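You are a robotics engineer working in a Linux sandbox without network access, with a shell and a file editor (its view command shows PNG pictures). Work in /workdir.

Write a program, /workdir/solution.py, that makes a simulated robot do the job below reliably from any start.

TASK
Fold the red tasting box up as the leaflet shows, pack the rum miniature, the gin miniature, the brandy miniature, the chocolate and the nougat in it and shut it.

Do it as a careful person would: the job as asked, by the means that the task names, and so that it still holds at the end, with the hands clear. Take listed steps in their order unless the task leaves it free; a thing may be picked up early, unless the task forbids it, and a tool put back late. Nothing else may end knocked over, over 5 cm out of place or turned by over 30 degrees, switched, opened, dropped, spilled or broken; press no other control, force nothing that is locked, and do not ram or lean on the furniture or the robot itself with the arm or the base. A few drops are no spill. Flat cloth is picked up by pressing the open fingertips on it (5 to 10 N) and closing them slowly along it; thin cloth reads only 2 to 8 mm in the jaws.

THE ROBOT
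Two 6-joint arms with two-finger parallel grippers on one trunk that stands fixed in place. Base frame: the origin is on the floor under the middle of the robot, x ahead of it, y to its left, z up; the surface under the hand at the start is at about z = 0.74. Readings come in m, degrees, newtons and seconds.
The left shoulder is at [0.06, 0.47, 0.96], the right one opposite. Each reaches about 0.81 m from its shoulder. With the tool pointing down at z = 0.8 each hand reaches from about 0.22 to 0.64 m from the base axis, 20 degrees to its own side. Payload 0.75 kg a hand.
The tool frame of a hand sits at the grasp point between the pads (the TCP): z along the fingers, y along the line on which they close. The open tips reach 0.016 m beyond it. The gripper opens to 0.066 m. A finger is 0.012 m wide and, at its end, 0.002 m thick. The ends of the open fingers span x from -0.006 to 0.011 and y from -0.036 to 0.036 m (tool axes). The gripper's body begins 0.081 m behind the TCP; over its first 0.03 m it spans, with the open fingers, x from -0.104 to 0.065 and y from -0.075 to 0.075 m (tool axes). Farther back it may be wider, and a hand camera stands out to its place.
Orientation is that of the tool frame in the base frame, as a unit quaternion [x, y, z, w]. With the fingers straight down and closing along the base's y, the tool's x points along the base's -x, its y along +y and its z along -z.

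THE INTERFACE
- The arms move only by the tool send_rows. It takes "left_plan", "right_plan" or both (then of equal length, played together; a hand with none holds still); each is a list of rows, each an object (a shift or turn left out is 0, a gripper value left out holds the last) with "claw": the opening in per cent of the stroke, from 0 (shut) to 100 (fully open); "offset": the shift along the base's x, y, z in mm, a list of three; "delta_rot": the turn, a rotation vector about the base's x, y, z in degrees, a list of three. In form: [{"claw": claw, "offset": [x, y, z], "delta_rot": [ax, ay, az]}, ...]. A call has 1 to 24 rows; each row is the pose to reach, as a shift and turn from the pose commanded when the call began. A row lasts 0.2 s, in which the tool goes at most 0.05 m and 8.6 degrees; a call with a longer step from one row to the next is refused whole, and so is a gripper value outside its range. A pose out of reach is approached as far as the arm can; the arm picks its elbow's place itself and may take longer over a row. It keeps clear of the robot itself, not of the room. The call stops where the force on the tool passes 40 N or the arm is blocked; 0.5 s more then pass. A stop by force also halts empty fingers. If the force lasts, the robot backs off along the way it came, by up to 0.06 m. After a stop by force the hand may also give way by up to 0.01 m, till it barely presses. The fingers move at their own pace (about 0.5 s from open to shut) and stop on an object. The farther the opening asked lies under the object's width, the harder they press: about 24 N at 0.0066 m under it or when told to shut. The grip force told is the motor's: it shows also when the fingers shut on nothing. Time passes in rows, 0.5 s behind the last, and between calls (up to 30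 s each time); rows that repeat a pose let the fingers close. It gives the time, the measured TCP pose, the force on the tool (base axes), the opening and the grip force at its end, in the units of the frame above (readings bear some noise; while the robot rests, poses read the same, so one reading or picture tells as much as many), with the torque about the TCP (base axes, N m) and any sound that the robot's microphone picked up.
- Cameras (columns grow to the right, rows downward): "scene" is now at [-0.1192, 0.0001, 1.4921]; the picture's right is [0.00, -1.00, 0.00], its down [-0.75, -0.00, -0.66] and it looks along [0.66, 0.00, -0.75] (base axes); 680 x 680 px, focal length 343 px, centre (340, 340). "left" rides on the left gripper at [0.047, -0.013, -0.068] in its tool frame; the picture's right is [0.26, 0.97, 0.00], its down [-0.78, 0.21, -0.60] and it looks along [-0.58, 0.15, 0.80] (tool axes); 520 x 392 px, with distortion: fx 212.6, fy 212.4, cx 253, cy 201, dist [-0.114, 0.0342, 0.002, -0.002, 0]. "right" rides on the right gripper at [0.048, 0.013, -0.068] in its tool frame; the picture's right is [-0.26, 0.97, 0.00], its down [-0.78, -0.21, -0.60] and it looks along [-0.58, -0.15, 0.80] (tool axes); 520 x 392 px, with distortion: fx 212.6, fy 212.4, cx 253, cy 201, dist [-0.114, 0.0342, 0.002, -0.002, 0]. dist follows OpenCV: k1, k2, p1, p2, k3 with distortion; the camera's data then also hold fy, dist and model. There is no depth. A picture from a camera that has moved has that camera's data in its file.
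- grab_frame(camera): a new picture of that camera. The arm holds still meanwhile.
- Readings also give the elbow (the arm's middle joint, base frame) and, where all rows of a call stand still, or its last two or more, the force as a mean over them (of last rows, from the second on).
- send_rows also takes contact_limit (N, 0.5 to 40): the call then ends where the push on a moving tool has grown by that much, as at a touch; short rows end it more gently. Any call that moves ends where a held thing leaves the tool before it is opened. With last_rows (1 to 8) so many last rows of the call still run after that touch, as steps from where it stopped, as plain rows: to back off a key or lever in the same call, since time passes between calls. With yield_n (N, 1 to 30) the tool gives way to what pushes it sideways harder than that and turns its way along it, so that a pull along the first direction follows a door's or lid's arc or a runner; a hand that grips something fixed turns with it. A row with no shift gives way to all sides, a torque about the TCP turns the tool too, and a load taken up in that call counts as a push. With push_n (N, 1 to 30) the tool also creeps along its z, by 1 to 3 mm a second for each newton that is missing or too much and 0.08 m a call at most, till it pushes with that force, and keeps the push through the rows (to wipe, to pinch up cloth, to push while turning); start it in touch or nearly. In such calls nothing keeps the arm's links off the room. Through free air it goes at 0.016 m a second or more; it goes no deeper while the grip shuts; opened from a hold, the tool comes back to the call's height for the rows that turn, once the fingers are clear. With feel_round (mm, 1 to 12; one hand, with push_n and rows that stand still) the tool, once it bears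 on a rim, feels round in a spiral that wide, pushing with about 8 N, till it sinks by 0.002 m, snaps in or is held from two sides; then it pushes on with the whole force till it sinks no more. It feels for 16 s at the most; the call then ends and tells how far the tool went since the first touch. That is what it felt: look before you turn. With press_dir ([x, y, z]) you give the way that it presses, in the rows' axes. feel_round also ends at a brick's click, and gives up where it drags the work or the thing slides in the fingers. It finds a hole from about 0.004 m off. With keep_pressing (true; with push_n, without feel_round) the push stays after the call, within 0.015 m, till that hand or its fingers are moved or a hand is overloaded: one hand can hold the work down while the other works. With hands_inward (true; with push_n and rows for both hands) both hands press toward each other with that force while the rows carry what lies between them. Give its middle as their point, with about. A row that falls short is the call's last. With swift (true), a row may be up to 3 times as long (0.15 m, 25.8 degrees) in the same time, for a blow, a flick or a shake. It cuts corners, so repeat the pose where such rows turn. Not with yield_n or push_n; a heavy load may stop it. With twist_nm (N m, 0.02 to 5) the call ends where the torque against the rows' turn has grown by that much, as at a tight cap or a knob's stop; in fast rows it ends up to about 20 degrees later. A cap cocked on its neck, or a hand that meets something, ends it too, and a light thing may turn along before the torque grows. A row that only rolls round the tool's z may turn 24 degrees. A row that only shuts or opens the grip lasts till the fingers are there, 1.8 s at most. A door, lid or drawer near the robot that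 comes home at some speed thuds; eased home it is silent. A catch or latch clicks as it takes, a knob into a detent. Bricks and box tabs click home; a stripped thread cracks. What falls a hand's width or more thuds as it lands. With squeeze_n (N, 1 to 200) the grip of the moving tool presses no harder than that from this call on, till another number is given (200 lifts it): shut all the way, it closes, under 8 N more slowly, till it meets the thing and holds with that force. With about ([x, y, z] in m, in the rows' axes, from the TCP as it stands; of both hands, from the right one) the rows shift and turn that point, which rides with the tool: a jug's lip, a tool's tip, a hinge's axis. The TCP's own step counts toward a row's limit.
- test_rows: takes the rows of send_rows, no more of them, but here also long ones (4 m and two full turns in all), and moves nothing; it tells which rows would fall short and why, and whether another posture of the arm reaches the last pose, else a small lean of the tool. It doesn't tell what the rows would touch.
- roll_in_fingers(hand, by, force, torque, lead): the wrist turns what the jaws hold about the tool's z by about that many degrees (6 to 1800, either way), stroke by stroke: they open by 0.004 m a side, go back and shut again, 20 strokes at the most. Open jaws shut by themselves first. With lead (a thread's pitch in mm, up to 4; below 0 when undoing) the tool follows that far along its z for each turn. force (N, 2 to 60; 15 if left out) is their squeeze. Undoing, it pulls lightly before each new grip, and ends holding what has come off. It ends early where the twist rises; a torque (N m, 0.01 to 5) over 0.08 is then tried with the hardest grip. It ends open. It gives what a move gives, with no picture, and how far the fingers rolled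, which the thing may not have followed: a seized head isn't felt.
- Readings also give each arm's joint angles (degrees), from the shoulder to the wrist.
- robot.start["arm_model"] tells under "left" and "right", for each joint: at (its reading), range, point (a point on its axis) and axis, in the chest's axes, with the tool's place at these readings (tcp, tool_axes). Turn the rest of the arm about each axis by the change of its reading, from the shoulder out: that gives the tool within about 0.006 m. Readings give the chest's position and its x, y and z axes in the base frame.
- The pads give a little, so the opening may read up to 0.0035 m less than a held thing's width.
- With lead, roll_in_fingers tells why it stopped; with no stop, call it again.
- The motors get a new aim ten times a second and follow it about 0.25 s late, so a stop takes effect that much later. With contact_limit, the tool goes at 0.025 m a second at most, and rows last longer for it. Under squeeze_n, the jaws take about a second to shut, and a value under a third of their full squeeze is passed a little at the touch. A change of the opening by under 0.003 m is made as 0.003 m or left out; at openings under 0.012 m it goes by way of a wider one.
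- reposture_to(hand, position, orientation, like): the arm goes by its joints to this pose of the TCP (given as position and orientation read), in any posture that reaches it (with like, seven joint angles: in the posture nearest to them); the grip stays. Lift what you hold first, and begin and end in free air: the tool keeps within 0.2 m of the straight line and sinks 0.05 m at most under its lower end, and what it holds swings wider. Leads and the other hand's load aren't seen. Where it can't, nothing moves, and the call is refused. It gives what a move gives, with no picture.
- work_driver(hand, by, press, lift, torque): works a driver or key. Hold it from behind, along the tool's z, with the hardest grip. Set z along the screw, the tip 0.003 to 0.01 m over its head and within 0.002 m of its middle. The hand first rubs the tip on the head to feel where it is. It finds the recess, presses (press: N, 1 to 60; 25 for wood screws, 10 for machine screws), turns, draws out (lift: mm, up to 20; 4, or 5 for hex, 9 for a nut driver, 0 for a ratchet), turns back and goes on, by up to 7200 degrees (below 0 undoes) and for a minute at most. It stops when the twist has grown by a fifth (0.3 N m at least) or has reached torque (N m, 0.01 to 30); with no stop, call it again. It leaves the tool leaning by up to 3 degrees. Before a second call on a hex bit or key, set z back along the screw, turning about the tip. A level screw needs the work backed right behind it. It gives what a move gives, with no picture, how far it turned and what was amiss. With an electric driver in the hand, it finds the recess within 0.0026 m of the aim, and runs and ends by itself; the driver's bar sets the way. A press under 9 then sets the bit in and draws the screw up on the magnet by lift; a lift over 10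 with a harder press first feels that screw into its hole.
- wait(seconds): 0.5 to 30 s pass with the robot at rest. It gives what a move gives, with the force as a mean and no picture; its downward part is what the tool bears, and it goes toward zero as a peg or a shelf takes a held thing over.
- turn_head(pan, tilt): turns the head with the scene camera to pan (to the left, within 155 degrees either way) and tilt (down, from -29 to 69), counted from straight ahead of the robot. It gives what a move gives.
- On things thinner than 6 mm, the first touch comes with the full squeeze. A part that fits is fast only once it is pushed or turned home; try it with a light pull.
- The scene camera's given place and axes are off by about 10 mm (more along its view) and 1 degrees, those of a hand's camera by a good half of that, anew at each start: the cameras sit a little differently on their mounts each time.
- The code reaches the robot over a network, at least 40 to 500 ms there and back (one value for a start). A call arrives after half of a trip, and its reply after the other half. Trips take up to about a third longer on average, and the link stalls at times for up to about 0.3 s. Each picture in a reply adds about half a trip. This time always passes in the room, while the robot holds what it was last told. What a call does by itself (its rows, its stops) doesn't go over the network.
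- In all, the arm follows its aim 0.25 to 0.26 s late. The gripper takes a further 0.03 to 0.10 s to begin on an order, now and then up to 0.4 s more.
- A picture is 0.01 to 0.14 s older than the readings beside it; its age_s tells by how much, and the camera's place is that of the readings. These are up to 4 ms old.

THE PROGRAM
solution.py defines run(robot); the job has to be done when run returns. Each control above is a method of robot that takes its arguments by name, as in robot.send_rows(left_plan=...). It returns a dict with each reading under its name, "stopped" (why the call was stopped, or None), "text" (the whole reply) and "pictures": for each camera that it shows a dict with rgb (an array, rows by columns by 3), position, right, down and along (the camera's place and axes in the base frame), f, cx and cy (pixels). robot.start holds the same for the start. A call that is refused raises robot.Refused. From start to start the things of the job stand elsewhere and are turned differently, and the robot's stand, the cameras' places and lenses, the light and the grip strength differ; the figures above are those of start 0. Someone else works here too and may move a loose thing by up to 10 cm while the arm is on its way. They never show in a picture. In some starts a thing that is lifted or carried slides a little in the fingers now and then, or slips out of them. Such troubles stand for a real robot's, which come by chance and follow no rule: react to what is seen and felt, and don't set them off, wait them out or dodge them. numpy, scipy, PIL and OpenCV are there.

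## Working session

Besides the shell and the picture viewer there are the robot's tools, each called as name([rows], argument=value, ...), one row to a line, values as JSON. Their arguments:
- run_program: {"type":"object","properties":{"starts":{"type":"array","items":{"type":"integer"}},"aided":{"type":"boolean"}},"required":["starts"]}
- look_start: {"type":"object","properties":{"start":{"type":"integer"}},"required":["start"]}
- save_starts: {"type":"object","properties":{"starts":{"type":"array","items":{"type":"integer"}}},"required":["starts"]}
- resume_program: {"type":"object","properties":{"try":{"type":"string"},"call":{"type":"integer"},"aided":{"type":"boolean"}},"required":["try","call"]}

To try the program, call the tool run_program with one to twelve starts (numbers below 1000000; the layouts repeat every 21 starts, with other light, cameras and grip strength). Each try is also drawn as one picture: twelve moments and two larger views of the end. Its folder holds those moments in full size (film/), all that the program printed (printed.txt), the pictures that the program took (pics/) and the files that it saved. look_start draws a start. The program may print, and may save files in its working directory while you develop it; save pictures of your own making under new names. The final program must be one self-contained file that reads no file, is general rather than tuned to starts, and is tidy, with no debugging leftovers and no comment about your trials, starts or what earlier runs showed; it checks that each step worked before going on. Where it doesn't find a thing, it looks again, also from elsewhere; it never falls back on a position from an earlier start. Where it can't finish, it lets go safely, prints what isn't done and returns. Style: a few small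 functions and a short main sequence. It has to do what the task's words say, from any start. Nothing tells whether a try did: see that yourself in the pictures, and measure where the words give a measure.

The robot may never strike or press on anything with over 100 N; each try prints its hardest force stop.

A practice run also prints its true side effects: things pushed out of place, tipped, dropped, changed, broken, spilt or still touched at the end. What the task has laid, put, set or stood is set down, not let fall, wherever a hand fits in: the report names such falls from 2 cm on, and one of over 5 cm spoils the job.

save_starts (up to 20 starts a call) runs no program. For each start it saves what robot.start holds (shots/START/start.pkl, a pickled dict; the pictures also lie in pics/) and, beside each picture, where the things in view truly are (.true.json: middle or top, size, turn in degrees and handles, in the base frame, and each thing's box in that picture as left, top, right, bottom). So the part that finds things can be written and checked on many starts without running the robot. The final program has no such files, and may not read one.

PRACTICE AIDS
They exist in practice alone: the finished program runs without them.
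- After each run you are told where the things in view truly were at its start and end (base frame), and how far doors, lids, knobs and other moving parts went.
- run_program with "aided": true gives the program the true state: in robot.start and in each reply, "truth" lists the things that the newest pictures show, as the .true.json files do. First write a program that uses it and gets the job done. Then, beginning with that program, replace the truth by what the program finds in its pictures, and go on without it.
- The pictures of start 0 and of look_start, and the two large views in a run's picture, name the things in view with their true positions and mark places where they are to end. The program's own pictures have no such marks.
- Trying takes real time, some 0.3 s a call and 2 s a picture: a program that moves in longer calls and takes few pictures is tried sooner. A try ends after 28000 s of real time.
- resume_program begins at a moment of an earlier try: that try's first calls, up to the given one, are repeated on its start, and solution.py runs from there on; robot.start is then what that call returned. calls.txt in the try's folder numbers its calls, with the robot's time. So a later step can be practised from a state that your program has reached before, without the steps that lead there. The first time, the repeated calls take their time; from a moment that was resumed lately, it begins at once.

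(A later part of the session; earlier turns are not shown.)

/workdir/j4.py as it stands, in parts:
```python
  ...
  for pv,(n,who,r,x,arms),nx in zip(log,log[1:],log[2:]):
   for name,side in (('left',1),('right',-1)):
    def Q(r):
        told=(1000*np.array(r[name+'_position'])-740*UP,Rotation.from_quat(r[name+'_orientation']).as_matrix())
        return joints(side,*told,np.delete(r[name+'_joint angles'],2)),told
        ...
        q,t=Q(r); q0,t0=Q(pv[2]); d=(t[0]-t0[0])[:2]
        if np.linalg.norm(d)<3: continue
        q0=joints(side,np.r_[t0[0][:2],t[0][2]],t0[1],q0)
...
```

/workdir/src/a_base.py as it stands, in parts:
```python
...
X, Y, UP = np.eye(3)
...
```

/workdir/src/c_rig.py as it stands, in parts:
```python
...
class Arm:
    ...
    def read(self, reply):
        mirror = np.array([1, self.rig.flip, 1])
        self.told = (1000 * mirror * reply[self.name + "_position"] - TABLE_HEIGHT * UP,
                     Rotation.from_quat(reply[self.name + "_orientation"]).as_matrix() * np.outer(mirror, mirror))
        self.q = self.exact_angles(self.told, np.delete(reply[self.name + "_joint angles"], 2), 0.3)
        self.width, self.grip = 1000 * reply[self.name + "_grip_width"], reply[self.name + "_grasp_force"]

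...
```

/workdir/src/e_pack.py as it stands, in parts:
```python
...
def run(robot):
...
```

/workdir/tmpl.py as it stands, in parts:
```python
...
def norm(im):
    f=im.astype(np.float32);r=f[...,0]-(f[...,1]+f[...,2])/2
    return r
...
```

View /workdir/v/a.png

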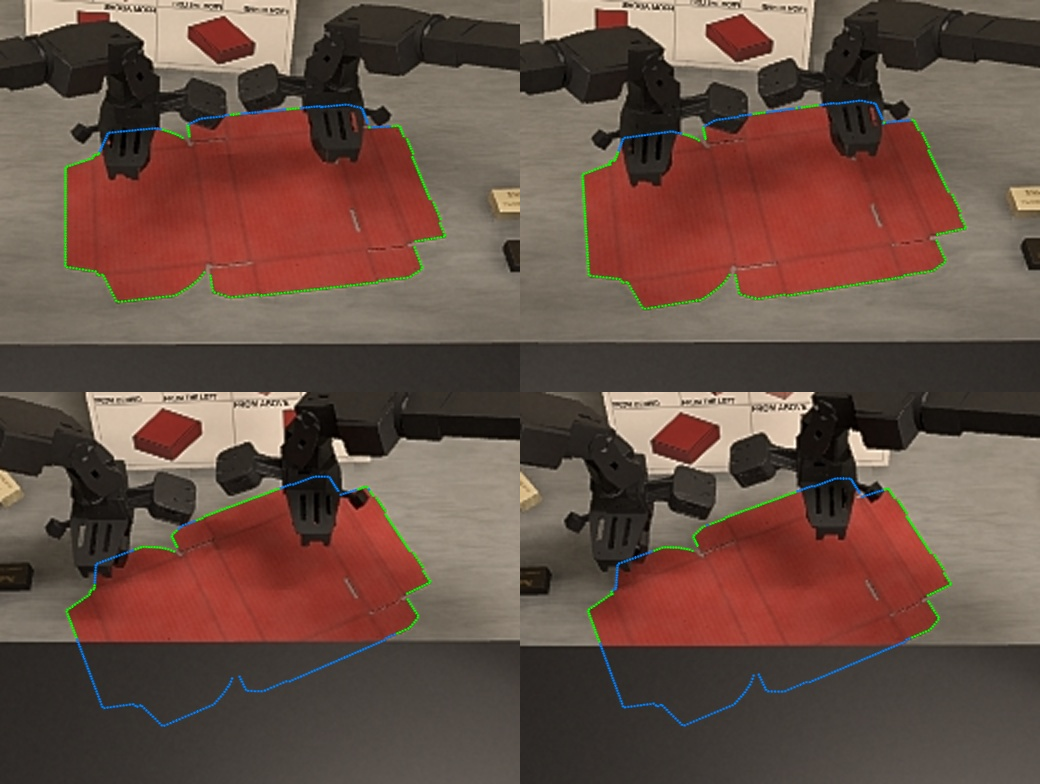

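```bash
cd /workdir && python3 - <<'E'
s=open('j4.py').read()
s=s.replace("for name,side in (('left',1),('right',-1)):","for name,side in (('left',flip),('right',-flip)):").replace("  for pv,","  flip=-1 if run.split('start')[-1] in ('0','6','18') else 1; m=np.array([1,flip,1])\n  for pv,")
s=s.replace("told=(1000*np.array(r[name+'_position'])-740*UP,Rotation.from_quat(r[name+'_orientation']).as_matrix())","told=(1000*m*r[name+'_position']-740*UP,Rotation.from_quat(r[name+'_orientation']).as_matrix()*np.outer(m,m))")
s=s.replace("if np.linalg.norm(d)<3: continue","if np.linalg.norm(d)<1: continue")
s=s.replace("'along","'load',arms[name][0][3][:3],'dq',q-q0,'tau',tau,'along")
open('j4.py','w').write(s)
E
python3 j4.py 068_start0 | head -8 | cut -c1-220; FIT=1 ./tr 068_start0 133 148 | grep FIT; FIT=1 ./tr 068_start0 18 34 | grep -h FIT >/dev/null; grep -h "^18 FIT\|^34 FIT" runs/068*/trace.txt
```

```text
068_start0 137 left d [-12.8  -0.5] outward -0.8 F [ -3.4   7.7 -17.1] load [ -3.7   3.4 -15. ] dq [ 0.9 -0.6  1.2 -0.1  1.3  2.5] tau [ 4.2  8.3  2.3  0.8 -0.1 -0.1] along 3.1 mu 0.18
068_start0 137 right d [81.8 23.9] outward 0.5 F [ 15.5   5.5 -17.6] load [  5.6   1.8 -15. ] dq [ -9.4   6.4 -13.    1.4   8.  -13.1] tau [-8.2  8.5  0.4 -1.7 -1.   0.1] along 16.4 mu 0.93
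068_start0 143 left d [-8.4 -2.6] outward -0.9 F [ -7.1   6.6 -15.6] load [ -4.6   2.2 -15. ] dq [ 0.6 -1.2  2.5 -0.5 -1.2  1.9] tau [ 4.8  8.2  3.7  1.5  0.5 -0.3] along 4.8 mu 0.31
068_start0 143 right d [27.7  0. ] outward 0.7 F [ 17.7   3.1 -19.5] load [  5.5   1.5 -15. ] dq [-2.6  3.6 -7.4  0.9  4.4 -5.5] tau [-8.1  8.4  0.3 -1.8 -1.9  0.2] along 17.7 mu 0.91
068_start0 149 left d [-6.2  1.5] outward -0.6 F [ -7.6   7.7 -15. ] load [ -4.    3.2 -15. ] dq [ 0.6 -0.5  1.1  0.1 -0.4  1.7] tau [5.7 8.  3.2 0.8 0.5 0.2] along 9.2 mu 0.61
068_start0 149 right d [6. 1.] outward 0.5 F [ 17.8   3.  -20.2] load [  4.9   2.5 -15. ] dq [-0.7  1.1 -2.1  0.3  1.8 -3.3] tau [-8.1  9.4 -1.1 -1.7 -1.5  0.1] along 18.1 mu 0.89
068_start0 155 left d [-4.8  1.9] outward -0.5 F [ -7.9   7.7 -15. ] load [ -4.    3.2 -15. ] dq [ 0.7 -0.3  0.7 -0.5 -0.3  2.4] tau [5.7 7.2 5.  1.1 0.  0.1] along 10.2 mu 0.68
068_start0 161 left d [-3.1 -0.5] outward -0.9 F [ -9.5   7.3 -14.3] load [ -4.3   2.8 -15. ] dq [ 0.2 -0.4  0.9  0.1 -0.4  1.5] tau [ 6.2  6.7  6.5  1.  -0.   0.2] along 8.2 mu 0.57
133 FIT s 284/284 box [425.1 -130. 24.8] err [0.1 -12. -1.2] 
136 FIT s 223/225 box [425.1 -130. 24.8] err [0.1 -12. -1.2] 
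139 FIT s 268/268 box [435.2 -125.4 14.1] err [0.2 -11.4 -0.9] 
142 FIT s 271/271 box [435.4 -125.5 14.1] err [0.4 -11.5 -0.9] 
145 FIT s 266/266 box [437.4 -128.7 8.9] err [0.4 -11.7 -1.1] 
148 FIT s 269/269 box [437.6 -128.6 8.9] err [0.6 -11.6 -1.1] 
18 FIT R 155/182 box [ 400.2 -141.5   41. ] err [  5.2 -16.5  -2. ]  [-1.1  0.1 -0.  -0.8  2.4 -2.2  4.9 -7.4  0.4]
34 FIT L 125/134 box [ 395.3 -136.    41.8] err [  0.3 -11.   -1.2]  [ 0.2  0.1  0.2  1.9 -1.  -2.   5.5 -4.6  2.6]
18 FIT L 81/91 box [339.6  -9.   25.5] err [9.6 3.  0.5]  [-1.3 -0.2  1.1  1.2 -0.9 -0.   5.7 -1.1  4.5]
34 FIT R 97/97 box [336.8 -11.4  25.2] err [6.8 0.6 0.2]  [-0.2 -0.3  0.2  0.4 -1.2 -1.4  2.4  2.3 -0.3]
18 FIT L 173/186 box [441.3   0.8  27.2] err [13.3 13.8  1.2]  [ 0.3  0.4 -0.2 -4.2 -1.6 -2.2 -3.1  4.6  1.4]
34 FIT R 108/108 box [435.8  -6.   26.5] err [7.8 7.  0.5]  [ 1.   0.3 -0.4 -2.2 -1.3  0.1  5.3  7.6  1. ]
18 FIT L 142/162 box [464.5 -50.    7.2] err [3.5 8.  0.2]  [-1.8 -0.5  0.6  3.3 -0.3 -1.5  0.1  5.3 -0.5]
34 FIT R 120/123 box [462.  -52.6   7.1] err [1.  5.4 0.1]  [-0.2 -0.2 -0.3  2.   0.2  2.4  2.6  2.9 -0.8]
```

```bash
cd /workdir && ./tr 068_start3 313 378 | grep -v -e travel -e 'settle<' -e prise | sed 's/ns[0-9]* nfe[0-9]* nbe[0-9]*//; s/fs[0-9]* ffe[0-9]* fbe[0-9]*//' | cut -c1-130 | tail -32; echo; ./tr 068_start8 299 439 | grep -v -e travel -e 'settle<' -e prise | sed -E 's/ (ns|nfe|nbe|fs|ffe|fbe)[0-9]+//g' | cut -c1-130 | head -48
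```

```text
326 let_go R[3 -147 29] e[2 -1 -1] F[5 7 -3] w65.9 g0 | fr-1 ri3 in17   | 365 5 1 
327 let_go R[3 -145 74] e[2 1 -1] F[0 -1 -2] w65.9 g0 | fr-1 ri3 in17   | 365 5 1 
334 hold_down L[2 14 6] e[2 -1 -1] F[-2 4 3] w40.0 g0 | fr-1 ri3 in17 ns82 nbe88  | 365 4 1 
335 hold_down L[3 13 6] e[3 -2 2] F[-2 5 21] w40.0 g0 | ri3 in17 ns82 nbe88  | 365 4 1 
338 raise_front R[2 -178 32] e[2 -1 -1] F[-3 -2 2] w59.1 g0 | ri3 in17  fs84 ffe88 | 365 4 1 
344 raise_front R[3 -63 83] e[3 1 6] F[-2 -6 7] w58.6 g0 | fr86 ri8 in18  fs84 ffe89 | 365 4 1 
345 wait<raise_front L[3 13 6] e[3 -2 2] F[-2 4 22] w40.0 g0 R[3 -62 82] e[3 2 6] F[-3 -5 7] w58.6 g0 | fr87 ri8 in18  fs84 ffe89 
346 raise_front R[27 -191 60] e[-3 0 -1] F[-3 0 3] w0.0 g26 | fr47 ri6 in18  fs84 ffe88 | 365 4 1 
347 roll_over R[57 -139 22] e[-3 -2 -1] F[-4 -2 2] w0.0 g26 | fr47 ri6 in18  fs84 ffe88 | 365 4 1 
348 roll_over R[60 -71 54] e[0 -2 -2] F[-2 -5 0] w45.1 g0 | fr92 ri15 in28  fs83 ffe109 | 366 4 1 
349 roll_over R[61 -65 45] e[1 -2 -3] F[-5 -8 10] w45.4 g1 | fr94 ri48 in37  fs82 ffe128 | 366 4 1 
350 roll_over R[61 -66 44] e[1 4 0] F[2 5 13] w42.1 g5 | fr91 ri54 in38  fs84 ffe112 | 366 4 1 
351 roll_over R[61 -63 46] e[1 6 12] F[-7 -4 22] w33.5 g3 | fr92 ri58 in39  fs87 ffe113 | 366 4 1 
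352 let_go<roll_over L[4 11 8] e[0 -2 1] F[0 1 -2] w0.0 g26 | fr92 ri59 in39  fs88 ffe114 | 366 4 1 
353 let_go<roll_over L[5 14 109] e[2 1 2] F[0 0 -3] w0.0 g26 | fr92 ri61 in39  fs88 ffe114 | 366 4 1 
354 roll_over L[6 114 109] e[0 1 1] F[3 -2 -2] w0.0 g26 | fr92 ri62 in39 nfe118 nbe88 fs89 ffe114 | 366 4 1 
355 roll_over R[64 -59 46] e[4 9 23] F[-11 -11 29] w28.1 g8 | fr91 ri65 in41 nfe113 nbe88 fs91 ffe113 | 368 6 1 
356 roll_over R[65 -60 45] e[4 11 31] F[-13 -12 30] w24.3 g25 | fr91 ri55 in62 nfe108 nbe88 fs92 ffe108 | 369 6 1 
361 latch R[61 -70 13] e[1 2 -2] F[3 2 11] w10.0 g9 | fr90 ri69 in109  fs88 ffe90 | 368 6 1 
363 latch R[61 -70 12] e[1 2 -2] F[0 -1 6] w10.0 g4 | fr90 ri69 in109  fs88 ffe90 | 368 6 1 
364 latch L[-70 -71 52] e[2 2 -2] F[-1 0 32] w0.0 g26 | fr90 ri70 in109  fs88 ffe90 | 368 6 1 
365 wait<latch L[-70 -70 51] e[2 2 -4] F[0 -1 30] w0.0 g26 R[61 -70 11] e[1 2 -4] F[2 1 2] w9.5 g2 | fr90 ri89 in92  fs89 ffe90 | 
366 latch R[61 -71 4] e[1 1 -4] F[4 3 12] w9.2 g6 | fr90 ri91 in90  fs89 ffe90 | 368 6 1 
367 latch R[58 -75 7] e[-2 -3 -8] F[1 2 -4] w30.5 g0 | fr90 ri92 in87  fs89 ffe90 | 368 6 1 
368 latch L[-91 -21 89] e[1 1 0] F[2 -7 0] w0.0 g26 | fr89 ri92 in87  fs90 ffe90 | 367 7 1 
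369 let_go R[59 -72 11] e[1 3 1] F[0 0 0] w65.9 g0 | fr89 ri92 in87  fs90 ffe90 | 367 7 1 
370 let_go R[58 -75 67] e[-1 0 -2] F[0 0 -2] w65.9 g0 | fr89 ri92 in87  fs90 ffe90 | 367 7 1 
375 hold_down R[0 -67 55] e[0 1 0] F[1 0 2] w0.0 g24 | fr89 ri92 in87   | 367 7 1 
376 hold_down R[-1 -68 52] e[-1 0 1] F[-2 -1 24] w0.0 g25 | fr89 ri92 in87   | 367 7 1 
377 let_go R[-2 -70 52] e[0 -1 -2] F[5 5 -2] w0.0 g24 | fr89 ri92 in87   | 367 6 1 
378 let_go R[-2 -71 114] e[0 -2 0] F[0 -1 -3] w0.0 g25 | fr89 ri92 in87   | 367 6 1 

311 let_go R[-1 -149 27] e[1 -2 -1] F[4 8 -2] w66.0 g0 | in21 | 371 4 0 
312 let_go R[-2 -149 72] e[0 -2 -2] F[3 3 -2] w66.0 g0 | in21 | 371 4 0 
319 hold_down L[1 14 8] e[1 -1 1] F[-2 3 2] w39.6 g0 | in21 | 371 4 0 
320 hold_down L[1 13 7] e[1 -2 3] F[-3 4 21] w39.6 g0 | in21 | 371 4 0 
323 raise_front R[-1 -180 33] e[-1 -3 0] F[-2 -1 3] w59.1 g0 | in21 | 371 4 0 
325 raise_front R[5 -60 83] e[5 4 6] F[-2 -5 6] w58.7 g0 | fr89 ri3 in22 | 371 4 0 
326 wait<raise_front L[2 14 7] e[2 -2 4] F[-2 5 22] w39.6 g1 R[5 -59 82] e[5 5 6] F[-1 -6 5] w58.7 g0 | fr90 ri3 in22 | 371 4 0 
327 raise_front R[31 -191 61] e[1 0 -1] F[-4 -1 1] w0.0 g21 | fr48 ri2 in22 | 371 3 0 
328 roll_over R[59 -135 22] e[-1 1 -2] F[-4 -2 2] w0.0 g21 | fr48 ri2 in22 | 371 3 0 
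329 roll_over R[61 -71 54] e[1 -1 -1] F[-1 -4 -1] w44.9 g0 | fr92 ri11 in34 | 371 3 0 
330 roll_over R[60 -65 44] e[0 -2 -3] F[-6 -8 11] w45.2 g1 | fr94 ri42 in45 | 371 3 0 
331 roll_over R[61 -68 45] e[1 2 1] F[3 5 11] w41.9 g5 | fr90 ri44 in49 | 371 3 0 
332 roll_over R[60 -63 47] e[0 7 13] F[-10 -7 22] w33.0 g2 | fr92 ri45 in50 | 371 3 0 
333 let_go<roll_over L[4 11 11] e[1 -2 2] F[1 -3 -2] w0.0 g22 | fr92 ri47 in50 | 371 3 0 
334 let_go<roll_over L[3 13 109] e[1 0 0] F[0 1 -3] w0.0 g22 | fr92 ri48 in50 | 371 3 0 
335 roll_over L[4 112 108] e[2 -1 -1] F[3 -3 -2] w0.0 g21 | fr92 ri49 in50 | 371 3 0 
336 roll_over R[63 -59 48] e[3 10 25] F[-11 -11 29] w28.1 g6 | fr91 ri50 in51 | 375 7 0 
337 roll_over R[62 -68 19] e[2 4 5] F[0 -1 8] w15.8 g5 | fr89 ri58 in110 | 375 5 0 
345 latch R[59 -72 11] e[-1 0 -3] F[1 0 2] w8.6 g11 | fr90 ri59 in120 | 374 5 0 
351 latch R[59 -72 11] e[-1 0 -3] F[0 0 5] w8.6 g11 | fr90 ri60 in120 | 374 5 0 
352 latch L[-72 13 98] e[6 88 44] F[-1 2 1] w0.0 g22 | fr90 ri60 in120 | 374 5 0 !! left hand out of reach, approached as far as t
353 wait<latch L[-72 13 98] e[6 88 44] F[-1 1 0] w0.0 g22 R[59 -72 11] e[-1 0 -3] F[1 0 4] w8.6 g12 | fr90 ri60 in120 | 374 5 0 
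354 latch R[59 -72 11] e[-1 0 3] F[0 0 5] w8.6 g11 | fr90 ri60 in120 | 374 5 0 !! right hand out of reach, approached as far as th
355 latch R[58 -70 11] e[-2 2 -3] F[0 0 0] w14.2 g2 | fr90 ri55 in117 | 373 4 -1 
356 latch R[58 -70 12] e[-2 2 -3] F[0 0 0] w14.5 g2 | fr90 ri55 in117 | 373 4 -1 
357 latch L[-72 12 96] e[5 87 42] F[-2 4 0] w0.0 g22 | fr90 ri55 in117 | 373 4 -1 !! left hand out of reach, approached as far as 
358 wait<latch L[-72 12 96] e[5 87 43] F[-2 3 0] w0.0 g22 R[59 -69 13] e[-1 3 -1] F[1 1 -2] w14.5 g3 | fr90 ri55 in117 | 374 5 -1 
359 latch R[59 -68 13] e[-1 3 5] F[1 2 -2] w11.2 g4 | fr90 ri55 in121 | 373 7 -1 !! right hand out of reach, approached as far as 
360 latch R[64 -65 23] e[4 6 9] F[3 4 -3] w14.5 g3 | fr90 ri54 in117 | 378 7 0 2
361 latch R[65 -65 24] e[4 7 9] F[3 4 -2] w14.5 g3 | fr90 ri54 in117 | 379 7 0 2
362 latch L[-71 -56 14] e[2 15 -40] F[5 -4 7] w0.0 g22 | fr90 ri54 in119 | 370 2 7 5
363 wait<latch L[-71 -55 13] e[2 16 -41] F[4 -3 7] w0.0 g22 R[64 -64 26] e[4 8 12] F[2 1 -2] w14.9 g3 | fr90 ri54 in119 | 370 2 7 
364 latch R[61 -68 13] e[1 4 4] F[1 2 2] w11.9 g5 | fr90 ri56 in121 | 367 1 6 
365 latch R[59 -65 21] e[-1 7 7] F[-1 1 -2] w13.5 g3 | fr90 ri54 in120 | 365 1 7 3
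366 latch R[62 -65 23] e[2 6 8] F[1 0 -2] w29.7 g0 | fr89 ri46 in107 | 365 -4 4 2
367 latch L[-87 -33 97] e[5 -10 9] F[2 -7 -1] w0.0 g22 | fr89 ri45 in105 | 361 -8 7 2
368 let_go R[71 -57 44] e[8 8 18] F[1 0 -3] w66.0 g0 | fr56 ri34 in71 | 369 8 8 
369 let_go R[71 -56 104] e[7 9 18] F[-1 0 -3] w66.0 g0 | fr53 ri34 in71 | 368 8 8 
375 hold_down L[3 14 10] e[3 0 3] F[-1 2 1] w40.3 g0 | fr53 ri34 in71 | 368 8 8 
376 hold_down L[2 14 7] e[2 -1 4] F[-5 12 26] w39.9 g0 | fr52 ri34 in71 | 369 7 8 
378 roll_over R[57 -135 21] e[-3 2 -2] F[-5 0 3] w0.0 g22 | fr52 ri34 in71 | 369 7 8 
379 roll_over R[57 -70 49] e[-2 0 -6] F[-1 -3 -3] w45.2 g1 | fr80 ri33 in71 | 369 7 8 
380 roll_over R[56 -63 37] e[-3 1 -10] F[-4 -2 3] w45.2 g1 | fr82 ri35 in77 | 369 7 8 
381 roll_over R[55 -68 33] e[-5 2 -11] F[3 7 3] w41.9 g3 | fr84 ri33 in90 | 369 6 8 
382 roll_over R[55 -75 20] e[-5 -5 -15] F[-5 -2 4] w33.0 g2 | fr89 ri48 in108 | 370 5 8 
383 let_go<roll_over L[2 10 10] e[0 -2 1] F[0 -1 -3] w0.0 g22 | fr88 ri47 in102 | 372 -2 7 
384 let_go<roll_over L[2 12 109] e[-1 0 0] F[0 0 -3] w0.0 g22 | fr88 ri47 in102 | 372 -2 7 
385 roll_over L[18 111 110] e[0 0 1] F[4 -5 -2] w0.0 g22 | fr88 ri47 in101 | 372 -3 7 
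```

```bash
cd /workdir && wc -l src/* && cat src/a_base.py && cat src/c_rig.py
```

```text
  210 src/a_base.py
  231 src/b_see.py
  315 src/c_rig.py
  313 src/d_fold.py
  112 src/dev.py
  280 src/e_pack.py
 1461 total
"""Folds the red tasting box, packs it and shuts it.

Lengths are in mm, angles in degrees and forces in N; heights count from the table top. The work is laid out for a lid
that lies to the robot's left. Where it lies to the right, readings, pictures and moves pass through a mirror."""
import re
from collections import namedtuple

import cv2
import numpy as np
from scipy.ndimage import map_coordinates
from scipy.spatial.transform import Rotation

X, Y, UP = np.eye(3)
TABLE_HEIGHT = 740.0


class Failed(Exception):
    """A step can't be finished."""


class Halted(Failed):
    """The robot cut a move short."""


# ------------------------------------------------------------------------------------------------ geometry
def sind(angle):
    return np.sin(np.radians(angle))


def cosd(angle):
    return np.cos(np.radians(angle))


def unit(vector):
    return np.asarray(vector, float) / np.linalg.norm(vector)


def turn(vector):
    """The rotation matrix of a rotation vector."""
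    return cv2.Rodrigues(np.radians(vector))[0]


def rotvec(matrix):
    return np.degrees(Rotation.from_matrix(matrix).as_rotvec())


def wrapped(angle):
    return (angle + 180) % 360 - 180


def frame(z, x=None, y=None):
    """Axes with the given z, and x or y as near to the given direction as can be."""
    z = unit(z)
    y = unit(np.cross(z, x) if y is None else y - z * (y @ z))
    return np.column_stack([np.cross(y, z), y, z])


def leaning(toward, angle):
    """Straight down, tipped by angle toward a level direction."""
    return unit(toward) * sind(angle) - UP * cosd(angle)


def lying(x, y, yaw, z=0.0):
    """The pose (origin, axes) of a thing that lies level."""
    return np.array([x, y, z], float), turn(UP * yaw)


def nudged(pose, error):
    return pose[0] + error[:3], Rotation.from_rotvec(np.radians(error[3:])).as_matrix() @ pose[1]


# ------------------------------------------------------------------------------------------------ the arms' build
LIMITS = np.array([[-175, 175], [-104, 70], [25, 178], [-175, 175], [-105, 126], [-175, 175]], float)
LINKS = np.array([[0, 0, 0], [59.5, 0, 300], [0, 0, 200], [0, 0, 100], [0, 0, 100], [0, 0, 100]])
WRIST_UP = np.array([0, 0, 0, 0, 9999, 0])
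OPEN = 66.0
TIP = np.array([4.2, 0, 16])


def shoulder(side):
    return np.array([60, 470 * side, 960 - TABLE_HEIGHT])


def joints(side, place, axes, near=WRIST_UP):
    """Joint angles for a tool pose, in the wrist posture nearest to near; None if the arm is too short."""
    wrist = place - 200 * axes[:, 2] - shoulder(side)
    upper, fore, skew = np.hypot(59.5, 300), 300, np.arctan2(59.5, 300)
    c = (wrist @ wrist - upper ** 2 - fore ** 2) / (2 * upper * fore)
    if abs(c) > 1:
        return None
    bend = np.arccos(c)
    lift = np.arctan2(np.hypot(*wrist[:2]), wrist[2]) - np.arctan2(fore * np.sin(bend), upper + fore * c) - skew
    pan, lift, elbow = np.degrees([np.arctan2(wrist[1], wrist[0]), lift, bend + skew])
    rest = (turn(UP * pan) @ turn(Y * (lift + elbow))).T @ axes
    postures = np.degrees([[-side * np.arctan2(s * rest[1, 2], s * rest[0, 2]), s * np.arccos(np.clip(rest[2, 2], -1, 1)),
                            -side * np.arctan2(s * rest[2, 1], -s * rest[2, 0])] for s in (1, -1)])
    return np.r_[-side * pan, lift, elbow, min(postures, key=lambda v: np.square(v - near[3:]).sum())]


def chain(side, q):
    """A point on each joint's axis, those axes, and the tool's pose, for joint angles q."""
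    place, axes, points, hinges = shoulder(side), np.eye(3), [], []
    for angle, hinge, link in zip(q, (-side * UP, Y, Y, -side * UP, Y, -side * UP), LINKS):
        points.append(place)
        hinges.append(axes @ hinge)
        axes = axes @ turn(hinge * angle)
        place = place + axes @ link
    return np.array(points), np.array(hinges), (place, axes)


def wind_up(side, q, load):
    """Degrees by which the soft joints' aims must lead for the tool to exert load = [force, torque about the TCP]."""
    points, hinges, (place, _) = chain(side, q)
    return ((np.cross(place - points, load[:3]) + load[3:]) * hinges).sum(1) * [0.45, 0.25, 0.22, 0.8, 0.36, 1.5] / 1000


def droop(side, q):
    """Degrees by which each joint sinks under the arm's own weight."""
    points, hinges, (place, axes) = chain(side, q)
    masses = ((1, 0.3 * points[1] + 0.7 * points[2], 0.8), (2, points[3], 0.85), (4, place - 110 * axes[:, 2], 0.85))
    torque = sum((np.cross(at - points, -9.8 * kg * UP) * hinges).sum(1) * (np.arange(6) <= k) for k, at, kg in masses)
    return torque * [0, 0.125, 0.19, 0.6, 0.2, 0] / 1000


# ------------------------------------------------------------------------------------------------ the things' shapes
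BOARD = 3.0
Panel = namedtuple("Panel", "parent crease away outline")


def both_halves(half):
    return half + [(-x, y) for x, y in half[::-1]]


def blank_panels():
    """The flat blank: the origin is the bottom's middle and y runs toward the lid. Outlines go anticlockwise."""
    panels = {
        "bottom": (None, (0, 0), (0, 1), both_halves([(101.5, -76.5), (101.5, 76.5)])),
        "front": ("bottom", (0, -76.5), (0, -1), both_halves([(102.6, -124), (102.6, -76.5)])),
        "rim": ("front", (0, -124), (0, -1), both_halves([(98.5, -131), (99, -124)])),
        "inner": ("rim", (0, -131), (0, -1), both_halves(
            [(38.3, -177.1), (40.3, -180), (71.4, -180), (73.4, -177.1), (95.8, -177.1), (98.5, -131)])),
        "back": ("bottom", (0, 76.5), (0, 1), both_halves([(101, 76.5), (101, 124)])),
        "lid": ("back", (0, 124), (0, 1), both_halves([(97.3, 124), (97.3, 268.3)])),
        "flap": ("lid", (0, 268.3), (0, 1), both_halves([(92.2, 268.3), (80.3, 307.7)])),
    }
    for s, tag in ((-1, "near "), (1, "far ")):
        for name, parent, crease, away, outline in (
            ("side", "bottom", (101.5, 0), (1, 0), [(101.5, -73.5), (149.3, -73.5), (149.3, 73.5), (101.5, 73.5)]),
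            ("front ear", tag + "side", (126, -73.5), (0, -1),
             [(104.8, -132.9), (137.4, -132.9), (147.4, -112.6), (147.4, -73.5), (104.8, -73.5)]),
            ("back ear", tag + "side", (126, 73.5), (0, 1),
             [(104.8, 73.5), (147.4, 73.5), (147.4, 109.1), (137.4, 129.1), (104.8, 129.1)]),
            ("wing", "lid", (97.3, 200), (1, 0), [(97.3, 131.2), (107.6, 134.4), (118.4, 143.8), (127.7, 157.3),
                                                  (136.8, 175.3), (136.8, 245.9), (97.3, 261.4)]),
        ):
            panels[tag + name] = (parent, (s * crease[0], crease[1]), (s * away[0], away[1]),
                                  [(s * x, y) for x, y in outline[::s]])
    return {name: Panel(parent, np.array([*crease, 0.0]), np.array([*away, 0.0]), np.pad(outline, ((0, 0), (0, 1))))
            for name, (parent, crease, away, outline) in panels.items()}


PANELS = blank_panels()
BOX_STATE = ["x", "y", "yaw"] + list(PANELS)[1:]


def panel_poses(box):
    """For a state of the box, each panel's pose, which carries points of the flat blank into the room."""
    poses = {"bottom": lying(*box[:3], BOARD / 2)}
    for name, angle in zip(BOX_STATE[3:], box[3:]):
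        parent, crease, away, _ = PANELS[name]
        origin, axes = poses[parent]
        fold = turn([angle * away[1], -angle * away[0], 0])
        poses[name] = origin + axes @ (crease - fold @ crease), axes @ fold
    return poses


def within(outline, points):
    """Which points lie within a flat outline's convex hull."""
    hull = cv2.convexHull(np.float32(outline[:, :2]))[:, 0]
    sides, to = np.roll(hull, -1, 0) - hull, points[:, None, :2] - hull
    return (sides[:, 0] * to[..., 1] >= sides[:, 1] * to[..., 0]).all(1)


def rim_samples(outline):
    """Points along an outline, the direction it runs in at each, and whether it is a cut edge there."""
    points, runs = [], []
    for a, b in zip(outline, np.roll(outline, -1, 0)):
        n = int(np.linalg.norm(b - a) / 4)
        points += [a + (b - a) * (i + 0.5) / n for i in range(n)]
        runs += [unit(b - a)] * n
    beyond = points + np.cross(runs, UP)
    return np.array(points), np.array(runs), ~np.any([within(p.outline, beyond) for p in PANELS.values()], axis=0)


RIMS = {name: rim_samples(panel.outline) for name, panel in PANELS.items()}


def prism(half, low, high):
    """The corners of an upright prism that is symmetric about the x axis."""
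    return np.array([(x, s * y, z) for x, y in half for s in (1, -1) for z in (low, high)], float)


Item = namedtuple("Item", "width solids colours")
BOTTLE = [prism([(-46.5, 20.5), (15, 20.5), (28, 8)], 1, 19), prism([(-37.5, 16), (6.5, 16)], 20, 20),
          prism([(29, 7), (46.5, 7)], 5, 15)]
CARTON = [prism([(-42.5, 18), (42.5, 18)], 0, 19)]
ITEMS = {"rum miniature": Item(42, BOTTLE, ("amber", "white", "gold")),
         "gin miniature": Item(42, BOTTLE, ("blue", "white", "gold")),
         "brandy miniature": Item(42, BOTTLE, ("green", "white", "gold")),
         "chocolate": Item(36, CARTON, ("black",)), "nougat": Item(36, CARTON, ("cream",))}


# ------------------------------------------------------------------------------------------------ moving
# An aim: a true tool pose (in the box's frame unless on_box is false), an opening, and the load the tool is to exert.
Aim = namedtuple("Aim", "place axes opening load on_box", defaults=(None, np.zeros(6), True))
JOINT_FRICTION = np.array([0.2, 0.75, 0.4, 0.08, 0.08, 0.28])
GRIPPER_BODY = np.array([(x, y, -81) for x in (-104, -20, 65) for y in (-75, 0, 75)] + [(65, -30, -55), (65, 30, -55)])
BASE_PLATE_EDGE, BASE_PLATE_TOP = 190, 93


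def tip_aim(point, axes, opening=0.0, finger=0, force=(0, 0, 0), twist=(0, 0, 0)):
    """The aim that puts a fingertip (finger 1 or -1; 0 is midway between them) at a point, pushing with a force."""
    lever = axes @ (TIP + Y * finger * opening / 2)
    return Aim(point - lever, axes, opening, np.r_[force, np.cross(lever, force) + twist])


def placed(aim, pose):
    """An aim given in a thing's frame, in the room."""
    origin, axes = pose
    return Aim(origin + axes @ aim.place, axes @ aim.axes, aim.opening, (aim.load.reshape(2, 3) @ axes.T).ravel(), False)


def shifted(aim, by):
    return aim._replace(place=aim.place + by, load=np.zeros(6))


def opened(aim, opening, rows=3):
    """Rows that stay at an aim while the fingers move."""
    return [aim._replace(opening=opening)] * rows


def in_short_steps(start, rows):
    steps, (place, axes) = [], start
    for to, to_axes, opening in rows:
        spin = rotvec(to_axes @ axes.T)
        n = int(max(np.linalg.norm(to - place) / 47, np.linalg.norm(spin) / 8.2)) + 1
        steps += [(place + t * (to - place), turn(t * spin) @ axes, opening) for t in np.arange(1, n + 1) / n]
        place, axes = to, to_axes
    return steps


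class Arm:
    """One arm: its readings, and moves of its true tool pose that allow for its errors, droop and friction."""

    def __init__(self, rig, name, part):
        self.rig, self.name, self.part = rig, name, part
        self.side = rig.flip * (1 if name == "left" else -1)
        self.read(rig.robot.start)
        self.sent = chain(self.side, self.q - droop(self.side, self.q))[2][0], frame(-UP, x=-X)
        self.aim, self.lead, self.seen_at, self.reset = Aim(*self.told, self.width, on_box=False), np.zeros(6), self.q, False
        pic = picture(rig.robot.start["pictures"][name], rig.flip)
        self.nominal = (pic.pose[0] - self.told[0]) @ self.told[1], self.told[1].T @ pic.pose[1]
        self.mount, self.table = find_mount(pic, self.nominal, self.width), table_colour(pic)

    def read(self, reply):
        mirror = np.array([1, self.rig.flip, 1])
        self.told = (1000 * mirror * reply[self.name + "_position"] - TABLE_HEIGHT * UP,
                     Rotation.from_quat(reply[self.name + "_orientation"]).as_matrix() * np.outer(mirror, mirror))
        self.q = self.exact_angles(self.told, np.delete(reply[self.name + "_joint angles"], 2), 0.3)
        self.width, self.grip = 1000 * reply[self.name + "_grip_width"], reply[self.name + "_grasp_force"]

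    def exact_angles(self, pose, rough, within_degrees):
        q = joints(self.side, *pose, rough)
        return rough if q is None or np.abs(q - rough).max() > within_degrees else q

    def true_pose(self, q, x):
        place, axes = chain(self.side, q + x[self.part][:6])[2]
        return place + x[self.part][6:], axes

    def here(self):
        return Aim(*self.true_pose(self.q, self.rig.x), self.aim.opening, on_box=False)

    def motor_angles(self, aim, near):
        error = self.rig.x[self.part]
        q = joints(self.side, aim.place - error[6:], aim.axes, near + error[:6])
        if q is None:
            raise Failed(f"the {self.name} arm is too short")
        return q - error[:6]

    def room(self, *path):
        """Roughly how many mm a path keeps from the joints' ends and the robot's base plate."""
        aims = [self.rig.in_room(aim) for aim in path]
        try:
            angles = np.unwrap([self.motor_angles(aim, WRIST_UP) for aim in aims], period=360, axis=0)
        except Failed:
            return -200
        margins = []
        for aim, q in zip(aims, angles):
            q = q + wind_up(self.side, q, aim.load) - droop(self.side, q)
            body = aim.place + GRIPPER_BODY @ aim.axes.T
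            plate = np.maximum(body[:, 0] - BASE_PLATE_EDGE, body[:, 2] - BASE_PLATE_TOP).min() - 12
            margins.append(min(plate, 3 * np.minimum(q - LIMITS[:, 0], LIMITS[:, 1] - q).min()) - 0.02 * abs(q[5]))
        return min(margins)

    def rows(self, path, step, swing):
        """Poses to command so that the true tool follows a path."""
        rows, q = [], self.motor_angles(self.aim, self.q)
        for aim in map(self.rig.in_room, path):
            last, aim = self.aim, aim._replace(opening=self.aim.opening) if aim.opening is None else aim
            spin = rotvec(aim.axes @ last.axes.T)
            n = int(max(np.linalg.norm(aim.place - last.place) / step, np.linalg.norm(spin) / swing,
                        np.linalg.norm((aim.load - last.load)[:3]) / 5)) + 1
            for t in np.arange(1, n + 1) / n:
                place, opening, load = ((1 - t) * last[k] + t * aim[k] for k in (0, 2, 3))
                before, q = q, self.motor_angles(Aim(place, turn(t * spin) @ last.axes), q)
                self.lead = np.clip(self.lead + 10 * (q - before), -JOINT_FRICTION, JOINT_FRICTION)
                self.ordered = q + wind_up(self.side, q, load) - droop(self.side, q) + self.lead
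                rows.append((*chain(self.side, self.ordered)[2], opening))
            self.aim = aim
        return rows

    def message(self, rows):
        flip = self.rig.flip
        return [{"offset": ((place - self.sent[0]) * [1, flip, 1]).tolist(),
                 "delta_rot": (rotvec(axes @ self.sent[1].T) * [flip, 1, flip]).tolist(),
                 "claw": float(np.clip(100 * opening / OPEN, 0, 100))} for place, axes, opening in rows]

    def work(self, *path, **options):
        """Follows a path on which the hand may touch something."""
        self.rig.move({self: path}, **options)

    def go(self, *path, **options):
        """Follows a path through free air, and learns from where the arm comes to rest."""
        before = self.q
        if self.rig.move({self: path}, **options):
            gain = 1 if self.reset else np.where(np.abs(self.q - before) > 0.15, 0.5, 0.2)
            self.sent, self.reset = chain(self.side, self.ordered - gain * self.miss())[2], False

    def miss(self):
        return self.motor_angles(self.aim, self.q) - self.q

    def settle(self, aim, within_mm=1.5):
        for _ in range(5):
            self.go(aim, step=6, swing=2)
            if np.linalg.norm(self.here().place - self.aim.place) < within_mm:
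                break
            self.lead = np.clip(self.lead + 3 * self.miss(), -JOINT_FRICTION, JOINT_FRICTION)

    def reachable(self, aim):
        """An aim drawn toward the shoulder as far as the arm needs."""
        inward = 5 * unit((shoulder(self.side) - aim.place) * (X + Y))
        while np.linalg.norm(aim.place - 200 * aim.axes[:, 2] - shoulder(self.side)) > 585:
            aim = shifted(aim, inward)
        return aim

    def travel(self, aim, height=110, **options):
        """Goes to an aim, crossing with the TCP at a height or over it and the wrist turning within its range."""
        aim = self.rig.in_room(aim)
        if np.linalg.norm((aim.place - self.aim.place)[:2]) < 30 and np.linalg.norm(rotvec(aim.axes @ self.aim.axes.T)) < 50:
            return self.go(aim, **options)
        start, end = (self.reachable(shifted(a, UP * max(0, height - a.place[2]))) for a in (self.aim, aim))
        first, last = self.motor_angles(start, self.q), self.motor_angles(end, WRIST_UP)
        way = [self.reachable(end._replace(place=(1 - t) * start.place + t * end.place,
                                           axes=self.true_pose((1 - t) * first + t * last, self.rig.x)[1]))
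               for t in (0.25, 0.5, 0.75, 1)]
        self.go(start, *way, aim, **options)

    def let_go(self, opening=OPEN, rise=60):
        """Eases off, opens the fingers and rises."""
        here = shifted(self.here(), 2 * UP)
        dip = max(0, opening - self.width) / 2 * abs(here.axes[2, 1])
        self.work(here, *opened(shifted(here, dip * UP), opening), step=4)
        self.work(self.reachable(shifted(self.aim, rise * UP)), step=15, squeeze_n=200)

    def step_aside(self, height=110):
        home = np.array([330, 420 * self.side, 260])
        if np.linalg.norm(self.aim.place - home) > 1:
            self.travel(Aim(home, frame(-UP, x=-X), OPEN, on_box=False), height)

    def eye(self, pic):
        """The true pose of this hand's camera for a picture, as a function of the estimate."""
        axes = pic.pose[1] @ self.nominal[1].T
        q = self.exact_angles((pic.pose[0] - axes @ self.nominal[0], axes), self.q, 2)

        def pose(x):
            place, axes = self.true_pose(q, x)
            return place + axes @ self.mount[0], axes @ self.mount[1]
        return pose


class Rig:
    """The robot, with a running estimate x of the box's state and of the arms' and the scene camera's errors."""

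    def __init__(self, robot):
        n = len(BOX_STATE)
        self.robot, self.clicks, self.spots, self.unsure = robot, 0, {}, {}
        self.flip, box, self.table = find_blank(robot)
        self.x = np.r_[box, np.zeros(24)]
        arm_doubt = [1, 1, 1.5, 2.5, 2.5, 3, 4, 4, 3]
        self.cov = np.diag(np.square(np.r_[30, 30, 4, [0.1] * (n - 3), arm_doubt, arm_doubt, [10] * 3, [0.8] * 3]))
        self.arms = Arm(self, "left", slice(n, n + 9)), Arm(self, "right", slice(n + 9, n + 18))
        self.left, self.right = self.arms[::self.flip]

    @property
    def box(self):
        return self.x[:len(BOX_STATE)]

    def angle(self, hinge):
        return self.x[BOX_STATE.index(hinge)]

    def in_room(self, aim):
        return placed(aim, lying(*self.box[:3])) if aim.on_box else aim

    def call(self, control, **arguments):
        reply = getattr(self.robot, control)(**arguments)
        self.clicks += "".join(re.findall("heard:.*", reply["text"])).count("click")
        for arm in self.arms if "left_position" in reply else ():
            arm.read(reply)
        return reply

    def wait(self, seconds):
        self.call("wait", seconds=seconds)

    def move(self, paths, step=30, swing=6, **options):
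        """Plays each arm's path; false if a pose was out of reach. Goes on where card only slid through the fingers."""
        plans, reached, slips = {arm: arm.rows(path, step, swing) for arm, path in paths.items()}, True, 0
        while any(plans.values()):
            plans = {arm: in_short_steps(arm.sent, rows) for arm, rows in plans.items()}
            n = max(map(len, plans.values()))
            plans = {arm: rows + rows[-1:] * (n - len(rows)) for arm, rows in plans.items()}
            reply = self.call("send_rows", **{arm.name + "_plan": arm.message(rows[:24]) for arm, rows in plans.items()}, **options)
            if reply["stopped"]:
                done, slips = int(re.search(r"\d+|$", reply["stopped"])[0] or 1) - 1, slips + 1
                plans = {arm: plans[arm][done:] if arm in plans else [(*arm.sent, arm.aim.opening)] for arm in self.arms}
                for arm in self.arms:
                    arm.sent, arm.reset = arm.told, True
                if "held thing" not in reply["stopped"] or slips > 6:
                    for arm in self.arms:
                        arm.aim = arm.here()._replace(opening=plans[arm][0][2])
                    raise Halted(reply["stopped"])
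                continue
            for arm, rows in plans.items():
                arm.sent = rows[:24][-1][:2]
                if f"{arm.name} hand out of reach" in reply["text"]:
                    arm.sent, arm.reset, reached = arm.told, True, False
            plans = {arm: rows[24:] for arm, rows in plans.items()}
        return reached

    def look(self, arm=None):
        """A picture from a hand's camera or the scene camera, and that camera's pose as a function of the estimate."""
        camera = arm.name if arm else "scene"
        pic = picture(self.call("grab_frame", camera=camera)["pictures"][camera], self.flip)
        eye = arm.eye(pic) if arm else lambda x: nudged(pic.pose, x[-6:])
        return pic._replace(pose=eye(self.x)), eye

    def forget(self, name, value, doubt):
        i = BOX_STATE.index(name)
        self.cov[i], self.cov[:, i] = 0, 0
        self.x[i], self.cov[i, i] = value, doubt ** 2

    def expect(self, angles, doubt):
        """Notes the angles that some hinges should now have; a large doubt has the next look search for them."""
        for name, angle in angles.items():
            self.forget(name, angle, min(doubt, 6))
            if doubt > 6:
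                self.unsure[name] = doubt

    def fit(self, pic, eye, reaches, arm=None):
        """Updates the estimate from the box's edges in a picture."""
        if arm:
            moved, arm.seen_at = min(1, np.abs(arm.q - arm.seen_at).max() / 15 + 0.1), arm.q
            self.cov[arm.part, arm.part] += moved * np.diag(np.square([0.03] * 3 + [0.12] * 3 + [0.5] * 3))
        field, n = redness(pic.rgb, 7 if arm else 3), len(BOX_STATE)

        def measure(x, at, normal, reach):
            return np.where(visible_edges(pic, x[:n], eye(x), at, normal), find_edges(field, at, normal, reach, 18), np.nan)

        self.x, self.cov = fit_edges(pic, lambda x: box_edges(x[:n], eye(x)), measure, self.x, self.cov, reaches)

    def follow(self, arm=None, slack=120):
        """Finds the box anew with the scene camera and, if an arm is given, with its camera too."""
        views = [self.look(), *([self.look(arm)] if arm else [])]
        box, share = match_box(views[0][0], self.box, slack, np.arange(-slack // 4, slack // 4 + 1, 1.5))
        if share < 0.15:
            raise Failed("the box is out of sight")
        for name, value, doubt in zip(BOX_STATE, box, (8, 8, 3)):
            self.forget(name, value, doubt)
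        self.fit(*views[0], (5, 3, 2))
        while self.unsure:
            name, doubt = self.unsure.popitem()
            self.forget(name, match_hinge([pic for pic, _ in views], self.box, name, doubt), 6)
        if arm:
            self.fit(*views[1], (12, 7, 4, 2.5, 2), arm)


def find_blank(robot):
    """Whether to mirror (-1) or not (1), the flat blank's state, and the table's colour in the scene camera."""
    data, middle = robot.start["pictures"]["scene"], np.r_[400, np.zeros(len(BOX_STATE) - 1)]
    for pan in (0, 25, -25, 0):
        box, share = match_box(picture(data, 1), middle, 300, range(0, 360, 4))
        if share > 0.5:
            flip = 1 if cosd(box[2]) > 0 else -1
            box[1:3] = flip * box[1], wrapped(box[2] if flip > 0 else 180 - box[2])
            return flip, box, table_colour(picture(data, flip))
        robot.turn_head(pan=pan, tilt=55)
        data = robot.grab_frame(camera="scene")["pictures"]["scene"]
    raise Failed("the flat box isn't to be seen")


def calibrate(rig):
    """Learns the arms' and cameras' errors by looking at the flat blank from several sides."""
    for arm in rig.arms:
        arm.step_aside()
    rig.follow()
    for arm in rig.arms:
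        out = arm.side * Y
        views = ((400, 200, 220, frame(-UP, x=out)), (330, 110, 150, frame(-UP, x=-X)),
                 (380, 120, 120, frame(leaning(-out, 35), x=-X)), (450, 140, 120, frame(-UP, x=X + out)),
                 (370, 80, 130, frame(leaning(-X, 25), x=out)), (370, 60, 110, frame(-UP, x=-out - X / 2)))
        for k, (x, y, z, axes) in enumerate(views):
            arm.travel(Aim(x * X + y * out + z * UP, axes, OPEN, on_box=False))
            if k == 0:
                rig.follow()
            rig.fit(*rig.look(arm), (30, 22, 14, 8, 4, 2.5, 2)[min(k, 2):], arm)
        arm.step_aside()
```

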